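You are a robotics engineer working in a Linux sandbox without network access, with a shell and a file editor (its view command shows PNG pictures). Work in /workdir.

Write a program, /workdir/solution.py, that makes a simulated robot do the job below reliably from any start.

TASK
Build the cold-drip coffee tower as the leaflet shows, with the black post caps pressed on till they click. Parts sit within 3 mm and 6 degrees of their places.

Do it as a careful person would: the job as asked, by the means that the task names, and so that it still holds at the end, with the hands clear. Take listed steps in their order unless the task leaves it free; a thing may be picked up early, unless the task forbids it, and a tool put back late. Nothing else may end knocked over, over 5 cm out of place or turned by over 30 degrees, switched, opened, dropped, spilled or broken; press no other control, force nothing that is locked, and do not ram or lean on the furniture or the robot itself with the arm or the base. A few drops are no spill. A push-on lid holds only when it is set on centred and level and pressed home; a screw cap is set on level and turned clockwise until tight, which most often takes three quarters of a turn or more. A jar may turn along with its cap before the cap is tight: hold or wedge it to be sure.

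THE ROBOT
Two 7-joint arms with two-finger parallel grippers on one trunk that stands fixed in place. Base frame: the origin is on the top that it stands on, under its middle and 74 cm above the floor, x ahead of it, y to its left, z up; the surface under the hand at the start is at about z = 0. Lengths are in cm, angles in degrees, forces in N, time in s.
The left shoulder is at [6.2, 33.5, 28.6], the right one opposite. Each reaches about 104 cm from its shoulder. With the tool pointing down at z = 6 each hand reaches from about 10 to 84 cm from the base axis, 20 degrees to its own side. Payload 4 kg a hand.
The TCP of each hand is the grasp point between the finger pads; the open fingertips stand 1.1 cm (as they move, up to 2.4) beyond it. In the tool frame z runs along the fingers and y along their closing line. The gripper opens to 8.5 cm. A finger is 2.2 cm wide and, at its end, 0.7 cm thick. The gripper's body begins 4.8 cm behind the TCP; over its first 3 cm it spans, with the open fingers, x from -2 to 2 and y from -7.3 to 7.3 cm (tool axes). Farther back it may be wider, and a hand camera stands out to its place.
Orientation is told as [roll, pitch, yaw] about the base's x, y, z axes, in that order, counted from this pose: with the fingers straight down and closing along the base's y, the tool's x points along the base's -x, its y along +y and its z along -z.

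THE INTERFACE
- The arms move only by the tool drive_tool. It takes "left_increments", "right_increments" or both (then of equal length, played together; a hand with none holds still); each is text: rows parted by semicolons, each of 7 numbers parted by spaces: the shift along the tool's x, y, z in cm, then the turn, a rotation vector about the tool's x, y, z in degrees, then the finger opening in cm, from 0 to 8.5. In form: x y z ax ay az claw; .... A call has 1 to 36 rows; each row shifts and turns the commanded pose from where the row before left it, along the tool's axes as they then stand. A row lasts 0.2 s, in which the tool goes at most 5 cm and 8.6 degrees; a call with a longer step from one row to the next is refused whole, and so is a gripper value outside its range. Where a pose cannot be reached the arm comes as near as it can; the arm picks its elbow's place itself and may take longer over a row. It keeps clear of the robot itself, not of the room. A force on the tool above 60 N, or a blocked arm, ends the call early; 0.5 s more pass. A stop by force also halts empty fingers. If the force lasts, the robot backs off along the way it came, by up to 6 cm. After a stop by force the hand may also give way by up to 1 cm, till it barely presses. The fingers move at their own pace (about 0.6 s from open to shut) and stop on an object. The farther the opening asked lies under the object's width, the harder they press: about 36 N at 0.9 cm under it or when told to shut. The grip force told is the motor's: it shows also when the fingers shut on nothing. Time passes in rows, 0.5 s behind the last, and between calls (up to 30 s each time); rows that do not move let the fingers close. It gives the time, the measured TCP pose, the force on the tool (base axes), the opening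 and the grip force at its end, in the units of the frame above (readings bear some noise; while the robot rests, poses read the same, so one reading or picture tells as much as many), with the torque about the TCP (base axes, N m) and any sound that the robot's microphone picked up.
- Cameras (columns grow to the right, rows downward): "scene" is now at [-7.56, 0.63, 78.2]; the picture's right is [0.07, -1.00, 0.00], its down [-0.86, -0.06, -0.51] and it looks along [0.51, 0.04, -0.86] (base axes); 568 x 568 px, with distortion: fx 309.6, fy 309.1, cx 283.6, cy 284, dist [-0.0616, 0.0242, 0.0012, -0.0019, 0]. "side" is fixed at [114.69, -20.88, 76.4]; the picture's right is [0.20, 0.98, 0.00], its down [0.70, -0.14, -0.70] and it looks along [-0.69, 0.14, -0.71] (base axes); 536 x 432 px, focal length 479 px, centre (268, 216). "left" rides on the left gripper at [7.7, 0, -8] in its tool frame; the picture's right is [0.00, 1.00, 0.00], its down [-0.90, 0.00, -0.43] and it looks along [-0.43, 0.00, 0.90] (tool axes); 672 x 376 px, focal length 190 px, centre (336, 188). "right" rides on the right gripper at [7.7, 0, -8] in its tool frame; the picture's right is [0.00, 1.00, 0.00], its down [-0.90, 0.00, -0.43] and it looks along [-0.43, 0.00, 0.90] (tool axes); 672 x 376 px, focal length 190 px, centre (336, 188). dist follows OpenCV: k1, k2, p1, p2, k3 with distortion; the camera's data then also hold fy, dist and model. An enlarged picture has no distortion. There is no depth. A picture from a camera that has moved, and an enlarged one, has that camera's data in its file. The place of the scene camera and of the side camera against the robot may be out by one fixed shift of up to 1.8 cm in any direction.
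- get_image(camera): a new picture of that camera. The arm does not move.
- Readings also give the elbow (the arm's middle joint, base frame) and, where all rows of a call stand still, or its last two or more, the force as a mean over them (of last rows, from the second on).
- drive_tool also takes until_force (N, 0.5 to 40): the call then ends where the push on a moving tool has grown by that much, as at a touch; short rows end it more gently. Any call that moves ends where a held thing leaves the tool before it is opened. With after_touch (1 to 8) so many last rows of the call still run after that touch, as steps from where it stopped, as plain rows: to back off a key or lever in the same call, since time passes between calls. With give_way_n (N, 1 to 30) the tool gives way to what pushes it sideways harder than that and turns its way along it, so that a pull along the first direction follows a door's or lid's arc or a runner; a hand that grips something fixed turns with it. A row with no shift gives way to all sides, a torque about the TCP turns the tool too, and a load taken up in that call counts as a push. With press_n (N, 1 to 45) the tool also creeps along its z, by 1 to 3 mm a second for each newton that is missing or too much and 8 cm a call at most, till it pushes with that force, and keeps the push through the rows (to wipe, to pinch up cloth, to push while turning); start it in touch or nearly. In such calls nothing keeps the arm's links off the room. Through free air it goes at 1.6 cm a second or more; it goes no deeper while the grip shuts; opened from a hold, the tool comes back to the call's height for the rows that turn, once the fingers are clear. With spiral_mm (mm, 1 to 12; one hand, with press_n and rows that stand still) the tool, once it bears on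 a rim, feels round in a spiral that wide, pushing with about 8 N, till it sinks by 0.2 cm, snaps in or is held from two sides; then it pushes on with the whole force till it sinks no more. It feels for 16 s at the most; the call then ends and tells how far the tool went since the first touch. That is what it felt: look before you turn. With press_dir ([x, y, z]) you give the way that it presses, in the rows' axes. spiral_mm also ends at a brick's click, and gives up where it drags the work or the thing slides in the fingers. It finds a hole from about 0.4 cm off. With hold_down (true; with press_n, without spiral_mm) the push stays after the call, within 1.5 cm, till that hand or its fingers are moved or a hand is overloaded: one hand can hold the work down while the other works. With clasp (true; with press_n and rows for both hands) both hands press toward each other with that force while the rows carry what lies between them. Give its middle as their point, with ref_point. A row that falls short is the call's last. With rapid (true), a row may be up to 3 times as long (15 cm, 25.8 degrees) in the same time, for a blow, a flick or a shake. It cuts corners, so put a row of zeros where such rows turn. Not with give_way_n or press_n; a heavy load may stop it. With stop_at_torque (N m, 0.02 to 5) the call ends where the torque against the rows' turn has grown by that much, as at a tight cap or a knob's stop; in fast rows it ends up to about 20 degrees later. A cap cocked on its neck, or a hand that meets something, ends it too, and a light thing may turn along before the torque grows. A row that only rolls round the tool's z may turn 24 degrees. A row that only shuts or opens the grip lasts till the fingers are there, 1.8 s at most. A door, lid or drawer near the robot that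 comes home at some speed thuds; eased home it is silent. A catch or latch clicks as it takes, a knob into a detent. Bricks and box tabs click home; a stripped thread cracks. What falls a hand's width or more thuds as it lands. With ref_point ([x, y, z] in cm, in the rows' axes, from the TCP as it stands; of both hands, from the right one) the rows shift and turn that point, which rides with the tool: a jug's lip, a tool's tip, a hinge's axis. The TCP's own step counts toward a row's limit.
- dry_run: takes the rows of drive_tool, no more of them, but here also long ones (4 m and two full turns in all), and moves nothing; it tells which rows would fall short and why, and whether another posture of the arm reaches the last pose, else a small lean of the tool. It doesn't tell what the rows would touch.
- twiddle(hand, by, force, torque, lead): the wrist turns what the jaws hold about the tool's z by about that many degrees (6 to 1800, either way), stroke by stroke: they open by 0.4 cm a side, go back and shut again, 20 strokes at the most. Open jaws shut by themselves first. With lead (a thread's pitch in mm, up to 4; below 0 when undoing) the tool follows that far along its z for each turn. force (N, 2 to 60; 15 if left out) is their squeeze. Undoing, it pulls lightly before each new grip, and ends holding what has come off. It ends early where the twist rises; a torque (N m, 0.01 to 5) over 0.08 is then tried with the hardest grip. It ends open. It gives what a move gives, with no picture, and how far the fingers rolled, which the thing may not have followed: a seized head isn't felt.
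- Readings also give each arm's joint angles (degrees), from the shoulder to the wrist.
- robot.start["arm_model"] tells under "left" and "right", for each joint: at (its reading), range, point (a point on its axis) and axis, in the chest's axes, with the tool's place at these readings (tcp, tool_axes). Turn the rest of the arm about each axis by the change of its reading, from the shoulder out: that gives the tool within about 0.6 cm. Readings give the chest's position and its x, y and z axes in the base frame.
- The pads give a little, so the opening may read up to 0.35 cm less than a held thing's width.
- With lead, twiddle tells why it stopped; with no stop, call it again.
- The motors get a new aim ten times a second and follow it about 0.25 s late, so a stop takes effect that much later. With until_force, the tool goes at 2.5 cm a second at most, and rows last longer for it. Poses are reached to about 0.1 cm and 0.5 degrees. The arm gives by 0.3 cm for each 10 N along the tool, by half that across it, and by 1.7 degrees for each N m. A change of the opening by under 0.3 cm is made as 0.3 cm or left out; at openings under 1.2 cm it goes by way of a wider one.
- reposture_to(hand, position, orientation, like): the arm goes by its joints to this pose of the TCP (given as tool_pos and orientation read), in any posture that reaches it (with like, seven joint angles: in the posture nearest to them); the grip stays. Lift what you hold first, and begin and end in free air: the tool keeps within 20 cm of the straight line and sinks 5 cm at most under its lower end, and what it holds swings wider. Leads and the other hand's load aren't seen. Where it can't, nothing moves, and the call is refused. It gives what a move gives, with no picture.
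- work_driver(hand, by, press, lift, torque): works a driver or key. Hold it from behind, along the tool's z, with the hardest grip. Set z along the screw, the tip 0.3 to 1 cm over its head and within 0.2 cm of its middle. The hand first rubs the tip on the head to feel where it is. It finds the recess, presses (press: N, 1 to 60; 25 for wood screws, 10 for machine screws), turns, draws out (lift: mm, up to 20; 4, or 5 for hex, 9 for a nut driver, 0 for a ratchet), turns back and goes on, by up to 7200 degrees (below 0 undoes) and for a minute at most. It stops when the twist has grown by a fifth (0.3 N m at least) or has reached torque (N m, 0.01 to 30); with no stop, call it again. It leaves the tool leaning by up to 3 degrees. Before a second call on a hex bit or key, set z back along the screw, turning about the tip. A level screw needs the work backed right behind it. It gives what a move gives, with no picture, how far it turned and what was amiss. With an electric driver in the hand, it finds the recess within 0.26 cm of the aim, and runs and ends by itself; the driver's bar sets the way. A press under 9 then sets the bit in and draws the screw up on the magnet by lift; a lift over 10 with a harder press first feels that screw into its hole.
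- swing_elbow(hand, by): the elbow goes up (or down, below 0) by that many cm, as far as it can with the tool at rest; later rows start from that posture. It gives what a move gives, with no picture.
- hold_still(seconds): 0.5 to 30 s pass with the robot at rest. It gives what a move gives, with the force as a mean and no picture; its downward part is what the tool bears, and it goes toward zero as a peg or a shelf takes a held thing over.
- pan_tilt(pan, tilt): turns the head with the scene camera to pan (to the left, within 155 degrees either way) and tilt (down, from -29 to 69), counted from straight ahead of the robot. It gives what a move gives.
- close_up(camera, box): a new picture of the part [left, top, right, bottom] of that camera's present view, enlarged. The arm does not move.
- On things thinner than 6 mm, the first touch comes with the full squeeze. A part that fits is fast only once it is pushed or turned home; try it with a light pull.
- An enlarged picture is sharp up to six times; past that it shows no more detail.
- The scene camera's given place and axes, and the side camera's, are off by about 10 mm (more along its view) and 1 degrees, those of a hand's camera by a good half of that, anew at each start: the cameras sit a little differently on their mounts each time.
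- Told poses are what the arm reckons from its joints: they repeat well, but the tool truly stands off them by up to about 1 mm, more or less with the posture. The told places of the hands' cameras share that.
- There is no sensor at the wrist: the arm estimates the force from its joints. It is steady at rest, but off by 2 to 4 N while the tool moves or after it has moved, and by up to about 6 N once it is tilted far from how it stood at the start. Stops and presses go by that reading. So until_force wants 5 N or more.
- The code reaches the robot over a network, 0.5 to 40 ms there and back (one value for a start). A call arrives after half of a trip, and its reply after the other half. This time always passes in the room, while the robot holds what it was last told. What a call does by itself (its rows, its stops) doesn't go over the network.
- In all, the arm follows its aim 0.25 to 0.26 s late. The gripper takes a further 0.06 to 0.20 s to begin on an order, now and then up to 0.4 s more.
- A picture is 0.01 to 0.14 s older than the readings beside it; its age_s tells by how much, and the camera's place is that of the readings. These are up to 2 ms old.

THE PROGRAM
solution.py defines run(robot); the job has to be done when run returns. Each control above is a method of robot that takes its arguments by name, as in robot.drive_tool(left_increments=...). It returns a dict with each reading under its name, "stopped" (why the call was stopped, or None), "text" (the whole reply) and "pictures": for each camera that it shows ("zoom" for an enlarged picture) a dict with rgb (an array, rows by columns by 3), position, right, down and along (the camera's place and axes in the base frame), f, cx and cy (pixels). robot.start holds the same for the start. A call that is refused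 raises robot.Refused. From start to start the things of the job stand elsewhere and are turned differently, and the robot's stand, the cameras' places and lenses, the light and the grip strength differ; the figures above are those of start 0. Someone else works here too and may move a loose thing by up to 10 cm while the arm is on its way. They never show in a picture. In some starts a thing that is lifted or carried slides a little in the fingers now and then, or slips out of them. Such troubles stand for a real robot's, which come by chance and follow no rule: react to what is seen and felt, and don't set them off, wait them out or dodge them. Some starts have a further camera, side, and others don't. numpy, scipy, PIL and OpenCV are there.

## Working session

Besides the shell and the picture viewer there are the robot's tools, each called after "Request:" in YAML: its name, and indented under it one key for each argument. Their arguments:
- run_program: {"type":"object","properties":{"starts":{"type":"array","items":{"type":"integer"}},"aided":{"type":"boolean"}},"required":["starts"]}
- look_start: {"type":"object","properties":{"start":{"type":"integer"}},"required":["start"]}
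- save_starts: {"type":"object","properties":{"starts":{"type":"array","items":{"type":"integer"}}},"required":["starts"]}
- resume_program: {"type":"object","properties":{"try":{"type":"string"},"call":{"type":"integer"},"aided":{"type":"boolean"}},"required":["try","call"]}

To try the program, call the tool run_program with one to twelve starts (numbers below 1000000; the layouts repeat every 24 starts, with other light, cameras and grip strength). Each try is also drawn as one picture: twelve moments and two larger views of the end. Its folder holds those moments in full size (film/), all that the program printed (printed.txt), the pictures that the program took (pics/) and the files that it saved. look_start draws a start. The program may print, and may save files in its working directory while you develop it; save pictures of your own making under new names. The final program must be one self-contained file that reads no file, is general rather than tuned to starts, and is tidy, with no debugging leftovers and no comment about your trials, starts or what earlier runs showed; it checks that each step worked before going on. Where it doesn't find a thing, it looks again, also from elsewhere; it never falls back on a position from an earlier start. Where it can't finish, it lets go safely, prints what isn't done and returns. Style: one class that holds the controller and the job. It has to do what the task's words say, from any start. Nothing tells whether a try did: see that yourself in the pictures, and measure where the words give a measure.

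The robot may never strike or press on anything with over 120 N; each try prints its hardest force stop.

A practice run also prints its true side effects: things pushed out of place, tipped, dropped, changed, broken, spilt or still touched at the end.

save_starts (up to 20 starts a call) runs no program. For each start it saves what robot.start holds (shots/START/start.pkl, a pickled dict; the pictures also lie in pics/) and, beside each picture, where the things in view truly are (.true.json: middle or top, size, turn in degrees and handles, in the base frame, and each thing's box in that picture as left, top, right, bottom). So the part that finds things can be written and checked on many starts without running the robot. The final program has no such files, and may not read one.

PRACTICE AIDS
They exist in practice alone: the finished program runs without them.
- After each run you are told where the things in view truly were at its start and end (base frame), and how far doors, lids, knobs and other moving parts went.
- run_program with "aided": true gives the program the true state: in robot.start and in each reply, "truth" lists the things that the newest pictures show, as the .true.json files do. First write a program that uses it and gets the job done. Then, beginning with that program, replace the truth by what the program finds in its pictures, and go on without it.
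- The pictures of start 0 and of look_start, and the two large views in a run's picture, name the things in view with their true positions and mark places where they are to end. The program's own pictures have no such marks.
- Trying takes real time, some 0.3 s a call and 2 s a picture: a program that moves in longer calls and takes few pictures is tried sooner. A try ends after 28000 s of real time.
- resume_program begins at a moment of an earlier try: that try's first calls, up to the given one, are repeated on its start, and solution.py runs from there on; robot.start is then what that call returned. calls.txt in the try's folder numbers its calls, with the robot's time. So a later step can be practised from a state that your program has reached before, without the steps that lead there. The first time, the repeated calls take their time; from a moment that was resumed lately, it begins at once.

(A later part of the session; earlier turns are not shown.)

```bash
cd /workdir; cat src/a_head.py src/b_geom.py src/c_shapes.py
```

```text
"""Build the cold-drip coffee tower that the leaflet shows.

Every part is found by matching its edges in the hand cameras' pictures, which
are first calibrated on the tower's base. A part is measured again in the
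fingers, lowered onto its seat by touch, and checked there before the next one.
Lengths are in cm, angles in degrees, forces in N; a pose is a 4 x 4 matrix.
"""
from collections import Counter
from types import SimpleNamespace as Record

import cv2
import numpy as np
from numpy.lib.stride_tricks import sliding_window_view
from scipy.spatial import Delaunay, cKDTree
from scipy.spatial.transform import Rotation


# ------------------------------------------------------------------ geometry

X, Y, Z = np.eye(3)
FINGERS_DOWN = np.diag([-1.0, 1.0, -1.0])


def unit(v):
    v = np.asarray(v, float)
    return v / np.maximum(np.linalg.norm(v, axis=-1, keepdims=True), 1e-9)


def dot(a, b):
    return np.sum(a * b, -1)


def turn(vector):
    """Rotation matrix of a rotation vector in degrees."""
    return cv2.Rodrigues(np.radians(np.asarray(vector, float)))[0]


def turn_of(rotation):
    """Rotation vector in degrees of a rotation matrix."""
    return Rotation.from_matrix(rotation).as_rotvec(degrees=True)


def angle_between(a, b):
    return np.degrees(np.arccos(np.clip(dot(unit(a), unit(b)), -1, 1)))


def turn_onto(a, b):
    """The shortest rotation that takes direction a to direction b."""
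    axis = np.cross(a, b)
    return turn(unit(axis if np.any(axis) else np.cross(a, X + 2 * Y)) * angle_between(a, b))


def bearing(v):
    return np.degrees(np.arctan2(v[1], v[0]))


def heading(degrees):
    return turn(Z * degrees) @ X


def wrap(degrees):
    return (degrees + 180) % 360 - 180


def frame(position=(0, 0, 0), rotation=np.eye(3)):
    pose = np.eye(4)
    pose[:3, :3], pose[:3, 3] = rotation, position
    return pose


def shifted(pose, shift):
    return frame(pose[:3, 3] + shift, pose[:3, :3])


def place(pose, points):
    return np.asarray(points, float) @ pose[:3, :3].T + pose[:3, 3]


def inverse(pose):
    return frame(-pose[:3, :3].T @ pose[:3, 3], pose[:3, :3].T)


def is_upright(pose):
    return pose[2, 2] > 0.98


def among(thing, things):
    return any(thing is other for other in things)


def grid(*axes):
    return np.stack(np.meshgrid(*axes, indexing="ij"), -1).reshape(-1, len(axes))


def span(half, step):
    return np.arange(-np.floor(half / step), np.floor(half / step) + 1) * step


def arc(radius, height, centre=(0, 0), start=0, sweep=360, gap=0.35):
    """Points on a level circle, each with its tangent."""
    count = max(int(np.radians(sweep) * radius / gap), int(sweep / 24), 2)
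    a = np.radians(start + sweep * (np.arange(count) + 0.5) / count)
    cos, sin = np.cos(a), np.sin(a)
    return np.c_[centre[0] + radius * cos, centre[1] + radius * sin, height + 0 * a, -sin, cos, 0 * a]


def line(start, end, gap=0.35):
    """Points on a straight edge, each with its tangent."""
    start, way = np.asarray(start, float), np.subtract(end, start)
    count = max(1, round(np.linalg.norm(way) / gap))
    points = start + ((np.arange(count) + 0.5) / count)[:, None] * way
    return np.c_[points, np.tile(unit(way), (count, 1))]


def repeated(edges, times):
    """Edges repeated evenly round the z axis."""
    edges = np.vstack(edges)
    return np.vstack([(edges.reshape(-1, 3) @ turn(Z * 360 * k / times).T).reshape(-1, 6)
                      for k in range(times)])


# ------------------------------------------------------------ the kit's parts
#
# A shape holds a part's edges for matching, its skin for keeping clear of it,
# the tint of its core (warmth, yellowness and the spread of each) and its
# handles: the point between the pads, the width there, how far the fingertips
# may go past that point, and the room that the open fingers leave on each side.

SECTION_CELL = 0.02
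POST_CIRCLE = 6.6
POST_PLACES = [POST_CIRCLE * heading(a) for a in (0, 120, 240)]
SHELF_NOTCH = 3.55
PAD_HALF_WIDTH = 1.1
TRAY_TOP, BASE_TOP = 1.2, 2.2
SEATED = 0.3
WALNUT, MAPLE, BRASS = (0.34, -0.01, 0.25, 0.08), (0.27, 0.15, 0.25, 0.09), (0.3, 0.27, 0.35, 0.13)
BLUE, GREY, CLEAR = (-0.25, 0.02, 0.2, 0.1), (0.03, 0.02, 0.2, 0.09), (0, 0.04, 0.4, 0.2)


def turned(name, tint, outer, inner=(), bands=(), glass=False, handles=(), gap=0.35):
    """A part of revolution from its (radius, height) profile, foot first.

    inner goes on from the top down into a hollow, and bands are circles where
    only the colour changes. A handle is given as (height, width, bite).
    """
    profile = np.array([(0, 0), *outer, *inner], float)
    profile = np.vstack([profile, (0, profile[-1, 1])])
    ways = unit(np.diff(profile, axis=0))
    normals = np.c_[ways[:, 1], -ways[:, 0]]
    rings, faces, creased = [], [], []
    corners = [(*profile[k + 1], normals[k], normals[k + 1]) for k in range(len(ways) - 1)]
    for radius, height, below, above in corners + [(*band, (1, 0), (1, 0)) for band in bands]:
        ring = arc(radius, height, gap=gap)
        outward = unit(ring[:, :3] * (1, 1, 0))
        rings.append(ring)
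        faces.append(np.stack([n[0] * outward + n[1] * Z for n in (below, above)], 1))
        creased += [(radius, height) in bands or angle_between(below, above) > 42] * len(ring)
    sides = [(line((*profile[k], 0), (*profile[k + 1], 0), gap), normals[k]) for k in range(1, len(outer))]
    flanks = [(*point[:2], *normal) for points, normal in sides if normal[0] > 0.3 for point in points]
    section = np.zeros((800, 200), np.uint8)
    cv2.fillPoly(section, [np.round(profile / SECTION_CELL).astype(np.int32)], 1)
    radius, height = profile.max(0)
    stations = [*outer, *(point[:2] for points, _ in sides for point in points[1::2])]
    skin = np.vstack([arc(r, h, gap=0.7)[:, :3] for r, h in stations])
    core = skin[np.hypot(*skin[:, :2].T) > 0.6 * radius]
    core = core.mean(0) + (core - core.mean(0))[::len(core) // 60 + 1] * (0.8, 0.8, 0.95)
    return Record(name=name, tint=tint, edges=np.vstack(rings), faces=np.vstack(faces),
                  creased=np.array(creased), flanks=np.array(flanks), glass=glass,
                  section=cv2.erode(section, np.ones((3, 3), np.uint8)), skin=skin, core=core,
                  radius=radius, height=height, middle=Z * height / 2, folds=0, rises=(0, 0.6),
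                  steady=outer[0][0] > 0.08 * height,
                  handles=[Record(point=Z * at, width=width, bite=bite, room=1.0) for at, width, bite in handles],
                  templates={}, grips=[])


def board(name, tint, edges, face, core, folds=1, rises=(0,), handles=()):
    """A part that is known by the edges on its one face; face is points all over it."""
    skin = np.vstack([face, edges[::2, :3]])
    return Record(name=name, tint=tint, edges=edges, flanks=None, core=np.array(core),
                  skin=np.vstack([skin, edges[::2, :3] * (1, 1, 0)]),
                  radius=np.hypot(*skin[:, :2].T).max(), height=skin[:, 2].max(),
                  middle=Z * skin[:, 2].max() / 2, folds=folds, rises=rises, steady=True,
                  handles=handles, templates={}, grips=[])


def base_plate():
    rim = repeated([line((9, -7, 2.2), (9, 7, 2.2), 0.7), arc(2, 2.2, (7, 7), 0, 90, 0.7)], 4)
    holes = [arc(0.56, 2.2, centre, gap=0.12) for centre in POST_PLACES]
    return board("base", WALNUT, np.vstack([rim, arc(3.9, 2.6), arc(3.58, 2.6), *holes]),
                 face=grid(span(8, 1), span(8, 1), [2.2]), core=arc(5.2, 2.2, gap=3)[:, :3],
                 rises=(-1, 0, 1))


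def shelf(name, tint, bore):
    """A three-lobed shelf, pinched between its bore and a notch."""
    lobe = [arc(1.35, 1, (POST_CIRCLE, 0), -90, 180), arc(0.57, 1, (POST_CIRCLE, 0))]
    lobe += [line(SHELF_NOTCH * heading(60 * side) + Z, (POST_CIRCLE, 1.35 * side, 1)) for side in (1, -1)]
    face = repeated([line((2.8, 1.8 * t, 1), (6, 0.8 * t, 1), 0.7) for t in (-1, -0.5, 0, 0.5, 1)], 3)[:, :3]
    inner, outer = np.sqrt(bore ** 2 - PAD_HALF_WIDTH ** 2), SHELF_NOTCH + 0.2
    handle = Record(point=heading(60) * (inner + outer) / 2 + Z / 2, width=outer - inner, bite=0.3,
                    room=min(inner - 0.5, 0.9))
    return board(name, tint, np.vstack([repeated(lobe, 3), arc(bore, 1)]), face, face[::7], 3, (0, 0.8), [handle])


def leaflet():
    """The leaflet on its easel: a ruled sheet that leans back by 30 degrees."""
    def spot(across, up):
        return np.array([-up / 2, across, 0.4 + up * np.sqrt(0.75)])

    edges = [line(spot(-21, up), spot(21, up), 1) for up in (0, 0.9, 9.3, 18, 29.7)]
    edges += [line(spot(across, 0), spot(across, 29.7), 0.5) for across in (-21, 21)]
    sheet = np.array([spot(across, up) for across, up in grid(span(21, 1.5), np.linspace(0, 29.7, 21))])
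    return board("leaflet", CLEAR, np.vstack(edges), np.vstack([sheet, sheet[::2] * (1, 1, 0.5)]),
                 core=[spot(across, 9.8) for across in span(18, 3)])


def column(foot, radius, height):
    """Points all over an upright part of the robot itself."""
    return np.vstack([arc(radius, level, foot, gap=1.5)[:, :3] for level in np.arange(0, height, 1.5)])


LEAFLET = leaflet()
BASE = base_plate()
CARAFE = turned(
    "carafe", CLEAR,
    [(3.05, 0), (3.35, 0.35), (3.35, 2.85), (2.14, 5.97), (2.2, 5.97), (2.2, 7.3), (2.3, 7.82)],
    [(2.1, 7.82)], bands=[(2.2, 7.3), (3.12, 0.37)], glass=True,
    handles=[(6.9, 4.6, 0.9), (1.7, 6.7, 0.9)])
WALNUT_POST = turned(
    "walnut post", WALNUT,
    [(0.35, 0), (0.5, 0.17), (0.5, 1.3), (1, 1.3), (1, 2.5), (0.87, 2.8), (1, 3.1), (1, 8.9),
     (0.87, 9.2), (1, 9.5), (1, 10.7), (0.5, 10.7), (0.5, 12.73), (0.35, 12.9)],
    handles=[(height, 2, 0.9) for height in (8.2, 6.7, 5.2, 3.9, 9.9)])
COLLAR = turned("collar", BLUE, [(1.25, 0), (1.25, 1.3), (0.55, 1.3)])
WALNUT_SHELF = shelf("walnut shelf", WALNUT, 2.15)
CUP = turned(
    "brewing cup", CLEAR, [(1.82, 0), (2.05, 0.25), (2.05, 1.6), (2.71, 1.6), (2.71, 7.6)],
    [(2.41, 7.6), (2.41, 2.02), (1.7, 2.02), (1.7, 0.42)], bands=[(2.73, 6.8)], glass=True,
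    handles=[(6.2, 5.5, 1.2), (3.6, 5.5, 1.2)])
FILTER = turned(
    "steel filter", GREY,
    [(2.1, 0), (2.3, 0.15), (2.3, 0.45), (0.25, 0.45), (0.25, 6.05), (0.62, 6.05), (0.62, 7.1), (0.45, 7.25)],
    handles=[(6.6, 1.25, 0.8), (3.2, 0.5, 0.8)])
BRASS_POST = turned(
    "brass post", BRASS, [(1, 0), (1, 10.1), (0.5, 10.1), (0.5, 11.73), (0.35, 11.9)],
    handles=[(height, 2, 0.9) for height in (7.6, 6.1, 4.6, 9.1, 3.1)])
MAPLE_SHELF = shelf("maple shelf", MAPLE, 1.42)
CAP = turned(
    "post cap", GREY, [(0.9, 0), (0.9, 1.3), (0.82, 1.7), (0.6, 1.95), (0.2, 2.1)],
    handles=[(0.9, 1.8, 0.55)], gap=0.17)
DRIPPER = turned(
    "brass dripper", BRASS,
    [(0.2, 0), (0.42, 0.8), (1.15, 1.1), (1.35, 1.4), (1.35, 2.44), (2, 2.44), (2, 3.95)],
    [(1.25, 3.95), (1.25, 2.68)], handles=[(3.3, 4, 0.6), (1.7, 2.7, 0.6)])
FUNNEL = turned(
    "water funnel", BLUE, [(0.95, 0), (1.2, 0.2), (1.2, 1.2), (1.98, 1.2), (2.91, 2.45), (2.91, 8.7)],
    [(2.63, 8.7), (2.63, 2.55), (0.9, 1.45), (0.9, 0)], handles=[(7, 5.85, 1.2), (4.4, 5.85, 1.2)])
LID = turned(
    "funnel lid", WALNUT,
    [(2.35, 0), (2.56, 0.2), (2.56, 0.7), (3, 0.7), (3, 1.2), (2.7, 1.4), (0.7, 1.4), (0.87, 2.85), (0.7, 3.15)],
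    bands=[(0.87, 2.85)], handles=[(2.5, 1.75, 0.8), (0.95, 6, 0.6)])


def leaflet_steps(base):
    """The leaflet's steps in their order.

    Each part's foot goes to a spot on the parts of earlier steps, and the last
    depth cm of its way there are inside its seat.
    """
    def step(shape, on, spot, depth):
        steps.append(Record(shape=shape, on=on, spot=spot, depth=depth, part=None, clicked=False))
        return steps[-1]

    steps, ground = [], Record(part=base)
    step(CARAFE, [ground], 2.3 * Z, 0.4)
    walnut = [step(WALNUT_POST, [ground], spot + Z, 1.3) for spot in POST_PLACES]
    lower = step(WALNUT_SHELF, walnut, 10.7 * Z, 2.2)
    cup = step(CUP, [lower], -0.6 * Z, 1.6)
    step(FILTER, [cup], 2.02 * Z, 5.6)
    brass = [step(BRASS_POST, [lower], spot + Z, 1.2) for spot in POST_PLACES]
    upper = step(MAPLE_SHELF, brass, 10.1 * Z, 1.8)
    for spot in POST_PLACES:
        step(CAP, [upper], spot + Z, 0.8)
    dripper = step(DRIPPER, [upper], -1.44 * Z, 2.44)
    funnel = step(FUNNEL, [dripper], 2.75 * Z, 1.2)
    step(LID, [funnel], 8 * Z, 0.7)
    return steps


def seat_of(step):
    """Where a step's part belongs, going by the parts that bear it."""
    spots = np.array([place(under.part.pose, step.spot) for under in step.on])
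    if len(spots) == 1:
        return frame(spots[0], step.on[0].part.pose[:3, :3] if step.shape is LID else np.eye(3))
    middle = spots.mean(0)
    way = sum(turn(Z * -120 * k) @ (spot - middle) for k, spot in enumerate(spots))
    return frame(middle, turn(Z * bearing(way)))


def finished_tower(base):
    """Every part in its ideal place, in the leaflet's order."""
    steps = leaflet_steps(base)
    for step in steps:
        step.part = Record(shape=step.shape, pose=seat_of(step))
    return [step.part for step in steps]


def is_home(part, step):
    """Whether a part sits in the step's place."""
    miss = (part.pose - aligned(part.shape, seat_of(step), part.pose))[:3]
    return np.linalg.norm(miss[:, 3]) < SEATED and np.linalg.norm(miss[:, :3], 2) < np.radians(4)
```

```bash
cd /workdir; cat src/d_vision.py src/e_search.py
```

```text
# -------------------------------------------------------------- edge matching

DIRECTIONS = 8
RAY_STEPS = np.r_[0.08, 0.14, 0.22, np.arange(0.35, 3, 0.2), np.arange(3, 12, 0.4)]


def tip_reach(opening):
    """How far the fingertips stand beyond the TCP at this opening."""
    return np.sqrt(5.7 ** 2 - (opening / 2 - 0.5) ** 2) - 3.25


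def hand_boxes(opening):
    """Boxes round one half of the hand (y > 0): fingertip, finger, knuckle, palm, wrist, camera."""
    half, tip = opening / 2, tip_reach(opening)
    return np.array([[(-PAD_HALF_WIDTH, half, tip - 0.6), (PAD_HALF_WIDTH, half + 0.9, tip)],
                     [(-PAD_HALF_WIDTH, half, tip - 4.2), (PAD_HALF_WIDTH, half + 1.5, tip - 0.6)],
                     [(-2, half, -7.8), (2, half + 3.1, tip - 4.2)],
                     [(-2, 0, -7.8), (2, 4.5, -4.8)],
                     [(-4.8, 0, -36), (4.8, 4.8, -7.8)],
                     [(2, 0, -13), (11, 7, -6)]])


def hidden(view, points):
    """Which points are behind the camera, the hand or what the hand holds."""
    to_tool = inverse(view.tool)
    eye = place(to_tool, view.eye)
    way = place(to_tool, points) - eye
    boxes = hand_boxes(view.opening)[:4] + [[-0.1], [0.1]]
    boxes = np.vstack([boxes, boxes * (1, -1, 1)])
    hits = (boxes[:, :, None] - eye) / np.where(np.abs(way) < 1e-6, 1e-6, way)
    enter, leave = hits.min(1).max(2), hits.max(1).min(2)
    covered = ((enter < leave) & (enter < 1) & (leave > 0)).any(0)
    if view.load is not None:
        covered |= cKDTree(unit(view.load - eye)).query(unit(way))[0] < 0.03
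    return covered | ((points - view.eye) @ view.axes[2] < 2)


def outline(shape, eye):
    """Points and tangents of the edges that show from an eye in the part's own frame."""
    if shape.flanks is None:
        return shape.edges
    facing = np.einsum("nkd,nd->nk", shape.faces, eye - shape.edges[:, :3]) > 0
    edges = [shape.edges[shape.creased | (facing[:, 0] != facing[:, 1])]]
    radius, height, out, up = shape.flanks.T
    cos = (radius - up / out * (eye[2] - height)) / max(np.hypot(*eye[:2]), 1e-3)
    for side in (1, -1):
        a = np.arctan2(eye[1], eye[0]) + side * np.arccos(np.clip(cos, -1, 1))
        edges.append(np.c_[radius * np.cos(a), radius * np.sin(a), height,
                           -up * np.cos(a), -up * np.sin(a), out][np.abs(cos) < 0.97])
    edges = np.vstack(edges)
    return edges if shape.glass else edges[~behind_solid(shape, edges[:, :3], eye)]


def behind_solid(shape, points, eye):
    """Which of its own points a turned part hides from the eye."""
    rays = points[:, None] + unit(eye - points)[:, None] * RAY_STEPS[:, None]
    rows = np.round(rays[..., 2] / SECTION_CELL).astype(int).clip(-1, 799)
    columns = np.round(np.hypot(rays[..., 0], rays[..., 1]) / SECTION_CELL).astype(int)
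    return shape.section[rows, columns.clip(1, 199)].any(1)


def visible_edges(shape, pose, view):
    """Points and tangents, in the base frame, of the edges a view should show."""
    edges = outline(shape, place(inverse(pose), view.eye))
    points, tangents = place(pose, edges[:, :3]), edges[:, 3:] @ pose[:3, :3].T
    shown = ~hidden(view, points) & inside(view, project(view, points))
    return points[shown], tangents[shown]


def share_shown(part, view):
    return (len(visible_edges(part.shape, part.pose, view)[0])
            / len(outline(part.shape, place(inverse(part.pose), view.eye))))


def project(view, points):
    local = (points - view.eye) @ view.axes.T
    return view.centre + view.f * local[..., :2] / local[..., 2:]


def inside(view, pixels):
    return np.all((pixels > 2) & (pixels < view.size - 3), -1)


def sample(image, pixels):
    pixels = pixels.astype(np.float32)
    return cv2.remap(image, pixels[..., 0], pixels[..., 1], cv2.INTER_LINEAR,
                     borderMode=cv2.BORDER_REPLICATE).astype(np.float32, copy=False)


def probe_edges(shape, pose, view, reach):
    """The picture's edges along short scans across each expected edge."""
    points, tangents = visible_edges(shape, pose, view)
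    if len(points) < 8:
        return None
    pixels = project(view, points)
    along = unit(project(view, points + 0.01 * tangents) - pixels)
    across = along[:, ::-1] * (1, -1)
    depth = (points - view.eye) @ view.axes[2]
    scale = view.f / np.median(depth)
    steps = span(np.clip(reach * scale, 3, 70) + 2, 1.0)
    scans = pixels[:, None] + steps[:, None] * across[:, None]
    before, on, after = (sample(view.image, scans + k * along[:, None]) for k in (-2, 0, 2))
    mean = (before + on + after) / 3
    slope = np.linalg.norm(mean[:, 2:] - mean[:, :-2], axis=2) / 2
    askew = np.linalg.norm(after - before, axis=2)[:, 2:-2] / 4
    left, mid, right = slope[:, :-2], slope[:, 1:-1], slope[:, 2:]
    contrast = np.maximum(mid - 1.5 * askew - view.grain, 0) * ((mid > left) & (mid >= right))
    offsets = steps[2:-2] + np.clip((left - right) / np.minimum(left - 2 * mid + right, -1e-6) / 2, -1, 1)
    lean = ((pixels - view.centre) * across).sum(1) / view.f
    gain = np.c_[across, -lean] @ view.axes * (view.f / depth)[:, None]
    return Record(points=points, gain=gain, offsets=offsets, scale=scale,
                  strength=contrast / (contrast + view.grain + 0.5))


def support(shape, pose, views):
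    """The share of a part's expected edges that the pictures show at this pose."""
    shares, counts = [], []
    for view in views:
        probe = probe_edges(shape, pose, view, 0.15)
        if probe:
            near = np.exp(-0.5 * (probe.offsets / max(1.0, 0.05 * probe.scale)) ** 2)
            shares.append((probe.strength * near).max(1).sum())
            counts.append(len(probe.points))
    return sum(shares) / (sum(counts) + 10)


def fit(shape, pose, views, doubt, reach, axes=np.eye(3), calibrate=False):
    """Refine a pose against the edges in the views.

    doubt holds the prior spread of the shifts and turns along the given axes,
    and reach is how far off an edge may lie at first. With calibrate, the
    mount of the views' camera is refined too, and the views are corrected.
    """
    doubt = np.r_[doubt[:3], np.radians(doubt[3:])]
    if calibrate:
        doubt = np.r_[doubt, [0.8] * 3, np.radians([1.0] * 3)]
    total = np.zeros(len(doubt))
    for reach in np.geomspace(reach, 0.1, 3 + int(np.log2(max(reach / 0.1, 1)) * 1.5)):
        pivot = place(pose, shape.middle)
        probes = []
        for view in views:
            probe = probe_edges(shape, pose, view, reach)
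            if probe:
                columns = [probe.gain @ axes, np.cross(probe.points - pivot, probe.gain) @ axes]
                if calibrate:
                    columns += [-probe.gain @ view.axes.T,
                                -np.cross(probe.points - view.eye, probe.gain) @ view.axes.T]
                probe.slopes = np.hstack(columns)
                probes.append(probe)
        step = np.zeros(len(doubt))
        for narrowing in (0.6, 0.5, 0.4, 0.3):
            matrix, pull = np.diag(doubt ** -2.0), -total / doubt ** 2
            for probe in probes:
                width = max(1.0, narrowing * reach * probe.scale)
                miss = probe.offsets - (probe.slopes @ step)[:, None]
                votes = probe.strength * np.exp(-0.5 * (miss / width) ** 2)
                weight = 0.3 / width ** 2 / (votes.sum(1) + 0.2)
                matrix += probe.slopes.T @ (probe.slopes * (weight * votes.sum(1))[:, None])
                pull += probe.slopes.T @ (weight * (votes * probe.offsets).sum(1))
            step = np.linalg.solve(matrix, pull)
        total += step
        rotation = turn(np.degrees(axes @ step[3:6])) @ pose[:3, :3]
        pose = frame(pivot + axes @ step[:3] - rotation @ shape.middle, rotation)
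        for view in views if calibrate else ():
            view.eye = view.eye + step[6:9] @ view.axes
            view.axes = turn(np.degrees(step[9:])).T @ view.axes
    return pose


def make_view(camera, f, centre, size, tool, opening, load=None):
    """A camera at a pose, on a hand that may hold a load (its skin in the tool's frame)."""
    return Record(eye=camera[:3, 3], axes=camera[:3, :3].T, f=f, centre=np.subtract(centre, 0.5),
                  size=np.array(size), tool=tool, opening=opening, load=load)


def with_picture(view, rgb, distance):
    """The view with its picture of things about that far away."""
    image = cv2.GaussianBlur(rgb.astype(np.float32), (0, 0), 0.9)
    slope = np.linalg.norm(image[::3, 2:] - image[::3, :-2], axis=2) / 2
    return Record(**vars(view), image=image, grain=np.percentile(slope, 35), distance=distance, directions=None)


def keepsake(view):
    """The view in a form that takes little memory."""
    return Record(**{**vars(view), "image": cv2.convertScaleAbs(view.image), "directions": None})


# ------------------------------------------------------------------ searching

SEARCH_CELL = 0.35
SEARCH_TILE = 36
TEMPLATE_POINTS = 56
HIGHLIGHT = 235
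TINT_AXES = np.array([(0.85, -0.52), (-0.33, 1.37), (-0.52, -0.85)])
SPOT_CELL = 0.5


def direction_maps(view):
    """For each edge direction, how clearly such an edge runs near each pixel."""
    if view.directions is None:
        cos, sin = 0, 0
        for channel in cv2.split(view.image):
            dx, dy = (cv2.Sobel(channel, -1, *order, scale=1 / 8) for order in ((1, 0), (0, 1)))
            cos += cv2.GaussianBlur(dx * dx - dy * dy, (0, 0), 1)
            sin += cv2.GaussianBlur(2 * dx * dy, (0, 0), 1)
        energy = np.hypot(cos, sin) + 1e-6
        contrast = np.maximum(np.sqrt(energy) - 1.5 * view.grain, 0)
        strength = contrast / (contrast + view.grain + 1)
        size = 2 * round(0.1 * view.f / view.distance) + 1
        maps = []
        for a in np.arange(DIRECTIONS) * 2 * np.pi / DIRECTIONS:
            agreement = np.maximum(-(cos * float(np.cos(a)) + sin * float(np.sin(a))) / energy, 0)
            spread = cv2.dilate(strength * agreement ** 3, np.ones((size, size), np.uint8))
            maps.append(cv2.convertScaleAbs(cv2.GaussianBlur(spread, (0, 0), size / 2), alpha=127))
        offset = 128 - (sum(maps, np.int16([0])) // DIRECTIONS).astype(np.uint8)
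        view.directions = [np.dstack(maps[k:k + 4]) + offset[..., None] for k in range(0, DIRECTIONS, 4)]
    return view.directions


def edge_volume(view, corner, cells):
    """The direction maps as they fall on a block of cells: direction, z, y, x."""
    lens = np.array([[view.f, 0, view.centre[0]], [0, view.f, view.centre[1]], [0, 0, 1]]) @ view.axes
    volume = np.empty((DIRECTIONS, *cells[::-1]), np.uint8)
    for k in range(cells[2]):
        plane = lens @ np.c_[X * SEARCH_CELL, Y * SEARCH_CELL, corner + k * SEARCH_CELL * Z - view.eye]
        layers = [cv2.warpPerspective(maps, plane, tuple(cells[:2]), flags=cv2.WARP_INVERSE_MAP, borderValue=(128,) * 4)
                  for maps in direction_maps(view)]
        volume[:, k] = np.dstack(layers).transpose(2, 0, 1)
    return volume


def template(shape, slant):
    """A fixed number of the edges that show from a slant of so many degrees off the axis."""
    if slant not in shape.templates:
        edges = outline(shape, shape.middle + 40 * turn(Y * slant) @ Z)
        shape.templates[slant] = edges[np.linspace(0, len(edges) - 1, TEMPLATE_POINTS).astype(int)]
    return shape.templates[slant]


def posed_templates(shape, stances, centre, view):
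    """Points about the part's middle and their picture directions, for each stance."""
    rotations = stances[:, :3, :3]
    middles = centre + (stances[:, :3, 3] + rotations @ shape.middle) * Z
    sights = unit(np.einsum("sij,si->sj", rotations, view.eye - middles))
    if shape.flanks is not None:
        facing = Rotation.from_rotvec(np.arctan2(sights[:, 1], sights[:, 0])[:, None] * Z)
        rotations = rotations @ facing.as_matrix()
    edges = np.array([template(shape, 5 * round(a / 5)) for a in np.degrees(np.arccos(sights[:, 2]))])
    points = middles[:, None] + (edges[..., :3] - shape.middle) @ rotations.transpose(0, 2, 1)
    along = project(view, points + 0.01 * edges[..., 3:] @ rotations.transpose(0, 2, 1)) - project(view, points)
    directions = np.round(np.arctan2(along[..., 1], along[..., 0]) / np.pi * DIRECTIONS).astype(int)
    return points, directions % DIRECTIONS


def search(shape, stances, views, low, high, count):
    """The likeliest poses of a part whose middle lies between two corners."""
    tile = min(SEARCH_TILE, int(np.max(np.subtract(high, low)) / SEARCH_CELL) + 1)
    tiles = np.ceil(np.subtract(high, low) / SEARCH_CELL / tile).astype(int)
    margin = int(np.linalg.norm(shape.skin - shape.middle, axis=1).max() / SEARCH_CELL) + 2
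    heights = np.array([place(stance, shape.skin)[:, 2] for stance in stances])
    corner = np.r_[np.subtract(low, margin * SEARCH_CELL), heights.min() - SEARCH_CELL]
    cells = np.r_[tiles * tile + 2 * margin, int(np.ptp(heights) / SEARCH_CELL) + 3]
    scores = np.zeros((len(stances), *(tiles[::-1] * tile)), np.int16)
    for view in views:
        windows = sliding_window_view(edge_volume(view, corner, cells), (tile, tile), (2, 3))
        for x, y in grid(*(np.arange(n) * tile for n in tiles)):
            centre = np.r_[low + (np.array([x, y]) + tile // 2) * SEARCH_CELL, 0]
            points, directions = posed_templates(shape, stances, centre, view)
            if ((points - view.eye) @ view.axes[2]).min() < 2:
                continue
            i, j, k = np.round((points - corner) / SEARCH_CELL).astype(int).transpose(2, 0, 1)
            block = windows[directions, k.clip(0, cells[2] - 1), j - tile // 2, i - tile // 2]
            scores[:, y:y + tile, x:x + tile] += (block.sum(1, dtype=np.int16) - 128 * TEMPLATE_POINTS) // 4
        del windows
    best = scores.max(0).astype(np.float32)
    peaks = np.argwhere(best == cv2.dilate(best, np.ones((5, 5), np.uint8)))
    ranked = []
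    for y, x in peaks[np.argsort(-best[tuple(peaks.T)])[:12 * count]]:
        stance = stances[scores[:, y, x].argmax()]
        middle = low + np.array([x, y]) * SEARCH_CELL
        pose = shifted(stance, np.r_[middle - place(stance, shape.middle)[:2], 0])
        ranked.append((best[y, x] * (0.3 + tint_match(shape, pose, views)), pose))
    return [pose for _, pose in sorted(ranked, key=lambda entry: -entry[0])[:count]]


def plausibility(shape, pose):
    """A factor that speaks against poses inside the table, and against tipped parts that hover just over it."""
    lowest = place(pose, shape.skin)[:, 2].min()
    return 0.5 if lowest < -0.45 else 0.85 if 0.3 < lowest < TRAY_TOP - 0.3 and not is_upright(pose) else 1


def tint_match(shape, pose, views):
    """The share of the part's core that shows the part's colour at this pose, highlights aside."""
    matches, core = [0.5], place(pose, shape.core)
    for view in views:
        pixels = project(view, core)
        colours = sample(view.image, pixels[None].clip(-1e4, 1e4))[0]
        colours = colours[inside(view, pixels) & ~hidden(view, core) & (colours.max(1) < HIGHLIGHT)]
        miss = (np.log(colours + 4) @ TINT_AXES - shape.tint[:2]) / shape.tint[2:]
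        matches.extend(np.exp(-(np.linalg.norm(miss, axis=1) - 0.5).clip(0) ** 2))
    return np.mean(matches)


def likeness(shape, pose, views):
    """How well the pictures bear out this part at this pose, by its edges and its tint."""
    return support(shape, pose, views) * (0.3 + 0.7 * tint_match(shape, pose, views))


def find(shape, stances, views, low, high, count):
    """Candidates for a part between two corners, the best first."""
    poses = [fit(shape, pose, views, (0.5, 0.5, 0.5, 6, 6, 6), 0.45)
             for some in np.array_split(stances, len(stances) // 300 + 1)
             for pose in search(shape, some, views, np.asarray(low), high, count)]
    found = [Record(shape=shape, pose=pose, score=likeness(shape, pose, views), handy=False) for pose in poses]
    return sorted(found, key=lambda part: -part.score)


def refined(part, views, reach):
    """The likeliest pose near a part's own; one that lies is also tried higher, lower, slid along and end for end."""
    def best(guesses):
        poses = [fit(shape, guess, views, (0.4, 0.4, 0.3, 3, 3, 3), 0.4) for guess in guesses]
        return max(poses, key=lambda pose: likeness(shape, pose, views) * plausibility(shape, pose))

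    shape, middle = part.shape, place(part.pose, part.shape.middle)[:2]
    pose = best([part.pose, *search(shape, part.pose[None], views, middle - reach, middle + reach, 3)])
    for _ in range(0 if is_upright(pose) or shape.folds else 2):
        pose = best(shifted(pose, rise * Z) for rise in span(1.2, 0.6))
        pose = best(way_round @ frame(slide * Z) for way_round in (pose, pose @ frame(2 * shape.middle, turn(X * 180)))
                    for slide in span(min(shape.height / 3, 2.3), 0.45))
    return pose


def same_thing(part, other):
    """Whether a candidate is just the edges of a part that is known already."""
    gaps = cKDTree(place(other.pose, other.shape.skin)).query(place(part.pose, part.shape.edges[:, :3]))[0]
    apart = np.linalg.norm(place(part.pose, part.shape.middle) - place(other.pose, other.shape.middle))
    return np.mean(gaps < 0.5) > 0.45 or apart < 1.5


def resting(shape, rotation, floor):
    return frame(Z * (floor - (shape.skin @ rotation[2]).min()), rotation)


def stable_tilts(shape):
    """The tilts at which a turned part lies still on a flat top."""
    rise = np.array([place(resting(shape, turn(X * tilt), 0), shape.middle)[2] for tilt in range(181)])
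    return [tilt for tilt in range(35, 181) if rise[tilt] == rise[tilt - 8:tilt + 8].min()]


def upright_stances(shape, floors):
    """The ways in which a part may stand on floors of these heights, or in a holder there."""
    yaws = np.arange(0, 360 / shape.folds, 35 / shape.radius) if shape.folds else [0]
    return np.array([resting(shape, turn(Z * yaw), floor + rise)
                     for floor in floors for rise in shape.rises for yaw in yaws])


def tipped_stances(shape, floors, tilts):
    """The ways in which a part may rest on these floors at these tilts."""
    stances = []
    for tilt in tilts:
        count = int(np.sin(np.radians(tilt)) * max(5 * np.hypot(shape.height / 2, shape.radius), 16)) + 1
        stances += [resting(shape, turn(heading(360 * k / count) * tilt) @ stance[:3, :3], floor)
                    for k in range(count) for floor in floors
                    for stance in upright_stances(shape, [0])[::len(shape.rises)]]
    return np.array(stances)


def find_at_rest(shape, floors, views, low, high, count):
    """Candidates for a part that stands, lies or sits askew on an edge between two corners."""
    stances = [upright_stances(shape, floors)]
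    if shape.radius > 1.5:
        stances.append(tipped_stances(shape, floors[:1], [12] if shape.folds else [14, 27]))
    if not shape.folds:
        stances.append(tipped_stances(shape, floors, {90, *stable_tilts(shape)}))
    return [part for some in stances for part in find(shape, some, views, low, high, count)]


def find_propped(shape, floors, views, low, high, count):
    """Candidates for a part that leans on something, at any tilt."""
    tilts = (12, 26, 42, 60) if shape.folds else (*range(10, 180, 12), 88)
    return find(shape, tipped_stances(shape, floors, tilts), views, low, high, count)


def bare_spots(views, landmarks):
    """Spots on the table, each with the radius round it in which two of the views show no edges.

    Only what lies between things that stand on the table is taken to be table.
    """
    xs, ys = np.arange(12, 76, SPOT_CELL), span(60, SPOT_CELL)
    spots, radii = grid(xs, ys, [TRAY_TOP / 2]), []
    on_table = Delaunay(np.array(landmarks)[:, :2]).find_simplex(spots[:, :2]) >= 0
    for view in views:
        pixels = project(view, spots).clip(-1e4, 1e4)
        strength = np.dstack([sample(maps, pixels.reshape(len(xs), -1, 2)) for maps in direction_maps(view)]).max(2)
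        bare = (strength < 128 + 30) & (inside(view, pixels) & ~hidden(view, spots)).reshape(strength.shape)
        _, flaws, sizes, _ = cv2.connectedComponentsWithStats(np.uint8(~bare))
        bare |= sizes[flaws, cv2.CC_STAT_AREA] < 3
        radii.append(cv2.distanceTransform(np.uint8(bare), cv2.DIST_L2, 3).ravel() * SPOT_CELL)
    return spots * (1, 1, 0), np.sort(radii, 0)[-2] * on_table


def rests_of(shape):
    """Poses in which a part could be left with its middle over the origin: standing, if it can, or lying."""
    tilts = [] if shape.folds else [tilt for tilt in stable_tilts(shape) if tilt < 120]
    rotations = [turn(Z * yaw) for yaw in range(0, 120 if shape.folds else 1, 30) if shape.steady]
    rotations += [turn(Z * yaw) @ turn(X * tilt) for tilt in tilts for yaw in range(0, 360, 30)]
    stances = [resting(shape, rotation, TRAY_TOP) for rotation in rotations]
    return [shifted(stance, place(stance, shape.middle) * (-1, -1, 0)) for stance in stances]
```

```bash
cd /workdir; cat src/f_planning.py
```

```text
# ------------------------------------------------------------------- planning

UPPER_ARM, FOREARM, HAND_LENGTH = 42.08, 31.43, 30.95
WRIST = 4
CARRY_HEIGHT = 10
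COST_LIMIT = 40
DRAG_LENGTH = 4
LEAST_ROOM, FAR = 0.08, 4
SPINS = np.array([frame(rotation=turn(Z * spin)) for spin in range(0, 360, 15)])
WANTED_ROOM = np.array([0.7, 1.0, 2.0, 2.0, 3.0, 3.0])


def posture(shoulder, tools):
    """The arm at poses of the tool, elbow up: its margin to the joints' limits and its wrist's roll."""
    x, y, fingers, position = np.moveaxis(tools[..., :3, :], -1, 0)
    wrist = position - HAND_LENGTH * fingers - shoulder
    stretch, side = np.linalg.norm(wrist, axis=-1), unit(np.cross(Z, wrist))
    along = ((UPPER_ARM ** 2 + stretch ** 2 - FOREARM ** 2) / (2 * stretch))[..., None]
    elbow = along * unit(wrist) + np.sqrt((UPPER_ARM ** 2 - along ** 2).clip(0)) * np.cross(unit(wrist), side)
    bend, hinge = angle_between(wrist - elbow, fingers), unit(np.cross(wrist - elbow, fingers))
    roll = np.degrees(np.arctan2(-dot(hinge, x), -dot(hinge, y)))
    return np.min([115 - bend, bend - 12, 125 - angle_between(hinge, side), 168 - abs(roll),
                   4 * (72.5 - stretch), 4 * (stretch - 26), 2 * (wrist[..., 0] + 12)], 0), roll


def strain(shoulder, tools):
    """A cost that grows toward the arm's limits."""
    margin, roll = posture(shoulder, tools)
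    return np.where(margin < 0, np.inf, ((20 - margin).clip(0) / 12) ** 2 + 0.3 * (roll / 120) ** 2)


def gaps_to_hand(points, opening):
    """How far each of the hand's boxes stays from points in the tool's frame, up to FAR."""
    boxes = hand_boxes(opening)
    points = np.c_[points[:, 0], np.abs(points[:, 1]), points[:, 2]]
    points = points[np.all((points > boxes.min((0, 1)) - FAR) & (points < boxes.max((0, 1)) + FAR), 1)]
    gaps = [np.maximum(low - points, points - high).clip(0) for low, high in boxes]
    gaps[WRIST][:, :2] = (np.hypot(*points[:, :2].T) - boxes[WRIST, 1, 0]).clip(0)[:, None] * (1, 0)
    return np.sqrt([np.einsum("nd,nd->n", gap, gap).min(initial=FAR ** 2) for gap in gaps])


def gaps_to_floor(tool, opening, floor):
    up = tool[2, :3] * (1, -np.sign(tool[2, 1]), 1)
    return tool[2, 3] + (hand_boxes(opening) * up).min(1).sum(1) - floor


def clearance(tool, opening, obstacles, floor, load=None):
    """How far the hand and its load stay from the obstacles and the floor."""
    local = place(inverse(tool), obstacles)
    gaps = [*gaps_to_hand(local, opening), *gaps_to_floor(tool, opening, floor)]
    if load is not None:
        near = local[np.all((local > load.min(0) - FAR) & (local < load.max(0) + FAR), 1)]
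        gaps += [cKDTree(load).query(near)[0].min(initial=FAR), place(tool, load)[:, 2].min() - floor]
    return min(gaps)


def crowding(tool, grip, obstacles, floor):
    """A cost that grows as the hand, open or shut, comes near things."""
    gaps = np.minimum(*(gaps_to_floor(tool, opening, floor) for opening in (grip.width, grip.opening)))
    if gaps.min() > LEAST_ROOM:
        local = place(inverse(tool), obstacles)
        gaps = np.min([gaps, gaps_to_hand(local, grip.opening), gaps_to_hand(local, grip.width)], 0)
    return 2 * ((1 - gaps / WANTED_ROOM).clip(0) ** 2).sum() if gaps.min() > LEAST_ROOM else np.inf


def grips(shape):
    """Ways to hold a part, the best first, each with the tool's pose in the part's frame.

    At each handle the fingers may be pitched off the part's axis, bite less deep, stand aside, or open less wide.
    """
    pitches, flips, per_degree = (span(15, 5), (0, 180), 0.4) if shape.folds else (span(165, 15), (0,), 0.08)
    for rank, handle in enumerate([] if shape.grips else shape.handles):
        across = turn(Z * (bearing(handle.point) - 90)) @ FINGERS_DOWN
        bites = np.arange(handle.bite, 0.1, -0.25)[:3]
        for pitch, flip, bite, aside, room in grid(pitches, flips, bites, (0, 0.6, -0.6), (handle.room, 0.35)):
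            rotation, opening = across @ turn(Y * pitch) @ turn(Z * flip), min(handle.width + 2 * room, 8.5)
            tool = frame(handle.point + rotation @ (aside, 0, bite - tip_reach(handle.width)), rotation)
            skin = place(inverse(tool), shape.skin)
            fits = shape.folds or all(gaps_to_hand(skin, width).all() for width in (handle.width + 0.3, opening))
            if fits and (not aside or abs(pitch) > 15 and len(shape.handles) < 3):
                cost = (min(2 * rank, 1 + rank) + per_degree * abs(pitch) + 2 * abs(aside)
                        + 5 * (1 - bite / handle.bite) + 3 * (room < handle.room))
                shape.grips.append(Record(tool=tool, cost=cost, width=handle.width, opening=opening, bite=bite))
    return sorted(shape.grips, key=lambda grip: grip.cost)


def spins(shape, pose):
    """The poses that look alike for a part; the first has its x axis along its slope."""
    if shape.folds:
        return pose @ SPINS[::len(SPINS) // shape.folds]
    return pose @ frame(rotation=turn(Z * bearing(pose[2, :2]))) @ SPINS


def wariness(tool, failures):
    """A cost for coming back to poses at which the hand has failed."""
    gaps = [inverse(failure) @ tool for failure in failures]
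    return sum(6 * np.exp(-gap[:3, 3] @ gap[:3, 3] / 9 - 3 * (3 - np.trace(gap[:3, :3]))) for gap in gaps)


def best_hold(hand, shape, pose, grip, obstacles, budget=COST_LIMIT):
    """The cheapest pose of the tool that has this grip on a part at a pose: its cost and the pose, or None."""
    floor = min(place(pose, shape.skin)[:, 2].min(), TRAY_TOP)
    tools, best = spins(shape, pose) @ grip.tool, None
    costs = (angle_between(tools[:, :3, 2], -Z) / 35) ** 2
    costs += strain(hand.shoulder, tools) + strain(hand.shoulder, frame(5 * Z) @ tools)
    for k in np.argsort(costs):
        if costs[k] < budget:
            cost = costs[k] + crowding(tools[k], grip, obstacles, floor) + wariness(tools[k], hand.failures)
            if cost < budget:
                budget, best = cost, tools[k]
    return budget, best


def takes(hand, part, obstacles):
    """The ways in which a hand can take a part where it is, in the order of their grips."""
    for grip in grips(part.shape):
        cost, tool = best_hold(hand, part.shape, part.pose, grip, obstacles)
        if tool is not None:
            yield Record(hand=hand, part=part, grip=grip, take=tool, cost=grip.cost + cost)


def plan_transfer(ways, target, obstacles, budget=COST_LIMIT):
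    """The best of the ways to take a part that also lets it be left at a pose, or None."""
    plan = None
    for way in ways:
        if way.grip.cost >= budget:
            break
        if way.cost < budget:
            cost, put = best_hold(way.hand, way.part.shape, target, way.grip, obstacles, budget - way.cost)
            if put is not None:
                budget = way.cost + cost
                plan = Record(**{**vars(way), "cost": budget}, target=target)
    return plan


def plan_drag(hand, part, obstacles, spots, radii):
    """Where the shut fingertips can bear on a part's top, and a way from there toward the open; or None."""
    skin, middle = place(part.pose, part.shape.skin), place(part.pose, part.shape.middle)
    top = skin[np.argmax(skin[:, 2] - 0.05 * np.linalg.norm(skin - middle, axis=1))]
    others, nearest = cKDTree(obstacles), cKDTree(spots)
    tools = np.array([frame(top, turn(heading(toward) * lean) @ turn(Z * spin) @ FINGERS_DOWN)
                      for lean, toward, spin in grid((0, 25, 50, 70), range(0, 360, 45), range(0, 360, 30))
                      if lean or not toward]) @ frame(-tip_reach(0) * Z)
    costs = strain(hand.shoulder, tools) + (angle_between(tools[:, :3, 2], -Z) / 35) ** 2
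    costs += [wariness(tool, hand.failures) for tool in tools]
    best = Record(hand=hand, cost=COST_LIMIT, tool=None)
    for way in DRAG_LENGTH * unit(arc(1, 0, gap=0.5)[:, :3]):
        rooms = [others.query(skin + share * way)[0].min() for share in (0, 0.3, 0.6, 1)]
        hemmed = 3 * (4 - min(rooms[-1], 4)) + 2 * (3 - min(radii[nearest.query(middle + way)[1]], 3))
        for k in np.argsort(costs) if min(rooms) > rooms[0] - 0.1 else ():
            tool = shifted(tools[k], 0.4 * unit(way))
            if costs[k] + hemmed >= best.cost:
                break
            path = [tool @ frame(-3 * Z), *(shifted(tool, share * way) for share in (0, 0.5, 1))]
            if all(clearance(pose, 0, obstacles, 0) > 0.15 for pose in path):
                best.cost, best.tool, best.way = costs[k] + hemmed, tool, way
    return None if best.tool is None else best


def backed_off(tool, part, grip):
    """The tool drawn back along its fingers till they are clear of the part between them."""
    skin = place(inverse(tool) @ part.pose, part.shape.skin)
    nearest = skin[np.abs(skin[:, 0]) < 4, 2].min(initial=0)
    return tool @ frame(Z * (nearest - tip_reach(grip.width) - 1.5))


def aligned(shape, pose, like):
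    """The pose of a part that looks like the given one and is turned most like another."""
    twist = bearing((inverse(pose) @ like)[:3, 0])
    return pose @ frame(rotation=turn(Z * (120 * round(twist / 120) if shape.folds else twist)))


def sweep(shoulder, start, goal, long_way):
    """Tool poses on an arc round the shoulder, turning the short or the long way round."""
    ends = []
    for tool in (start, goal):
        tilt, out = turn_onto(-Z, tool[:3, 2]), tool[:3, 3] - shoulder
        ends.append(np.r_[bearing(out), np.hypot(*out[:2]), out[2], turn_of(tilt),
                          bearing(-tilt.T @ tool[:3, 0])])
    way = ends[1] - ends[0]
    way[6] = wrap(way[6]) - long_way * np.copysign(360, wrap(way[6]))
    count = 2 * int(max(np.linalg.norm(goal[:3, 3] - start[:3, 3]) / 3.3, np.abs(way[3:]).max() / 14)) + 2
    return [frame(shoulder + heading(at[0]) * at[1] + at[2] * Z, turn(at[3:6]) @ turn(Z * at[6]) @ FINGERS_DOWN)
            for at in ends[0] + np.linspace(0, 1, count + 1)[:, None] * way]


def plan_route(shoulder, start, goal, opening, obstacles, load):
    """Tool poses that lead up, across and down to the goal, or None."""
    def room(tool):
        return clearance(tool, opening, obstacles, floor, load)

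    def lifted(tool, level):
        for rise in np.arange(max(level - tool[2, 3], 0), 0, -1.0):
            if posture(shoulder, shifted(tool, rise * Z))[0] > 2:
                return shifted(tool, rise * Z)
        return tool

    floor = CARRY_HEIGHT - 3 if np.linalg.norm((goal - start)[:2, 3]) > 20 else TRAY_TOP
    ends = [(end, room(end)) for end in (start, goal)]
    best, best_room, climbing_room = None, 0.5, FAR
    for level in (0, *np.arange(min(start[2, 3], goal[2, 3]) + 3, 56, 3)):
        for end, own_room in ends:
            rooms = [room(shifted(end, rise * Z)) for rise in np.subtract(level - end[2, 3], (0, 1.5)) if rise > 0]
            climbing_room = min([climbing_room, *(gap for gap in rooms if gap < own_room - 0.3)])
        for long_way in (0, 1):
            poses = [lifted(tool, level) for tool in sweep(shoulder, start, goal, long_way)]
            margins, rolls = posture(shoulder, np.array(poses))
            if margins[2:].min() >= 0 and np.abs(np.diff(rolls)).max() < 40:
                least = min(climbing_room, *map(room, poses))
                if least > best_room + 0.2:
                    best, best_room = poses[::2] + [goal], least
                break
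        if best_room > min(2.5, climbing_room - 0.2):
            break
    return best
```

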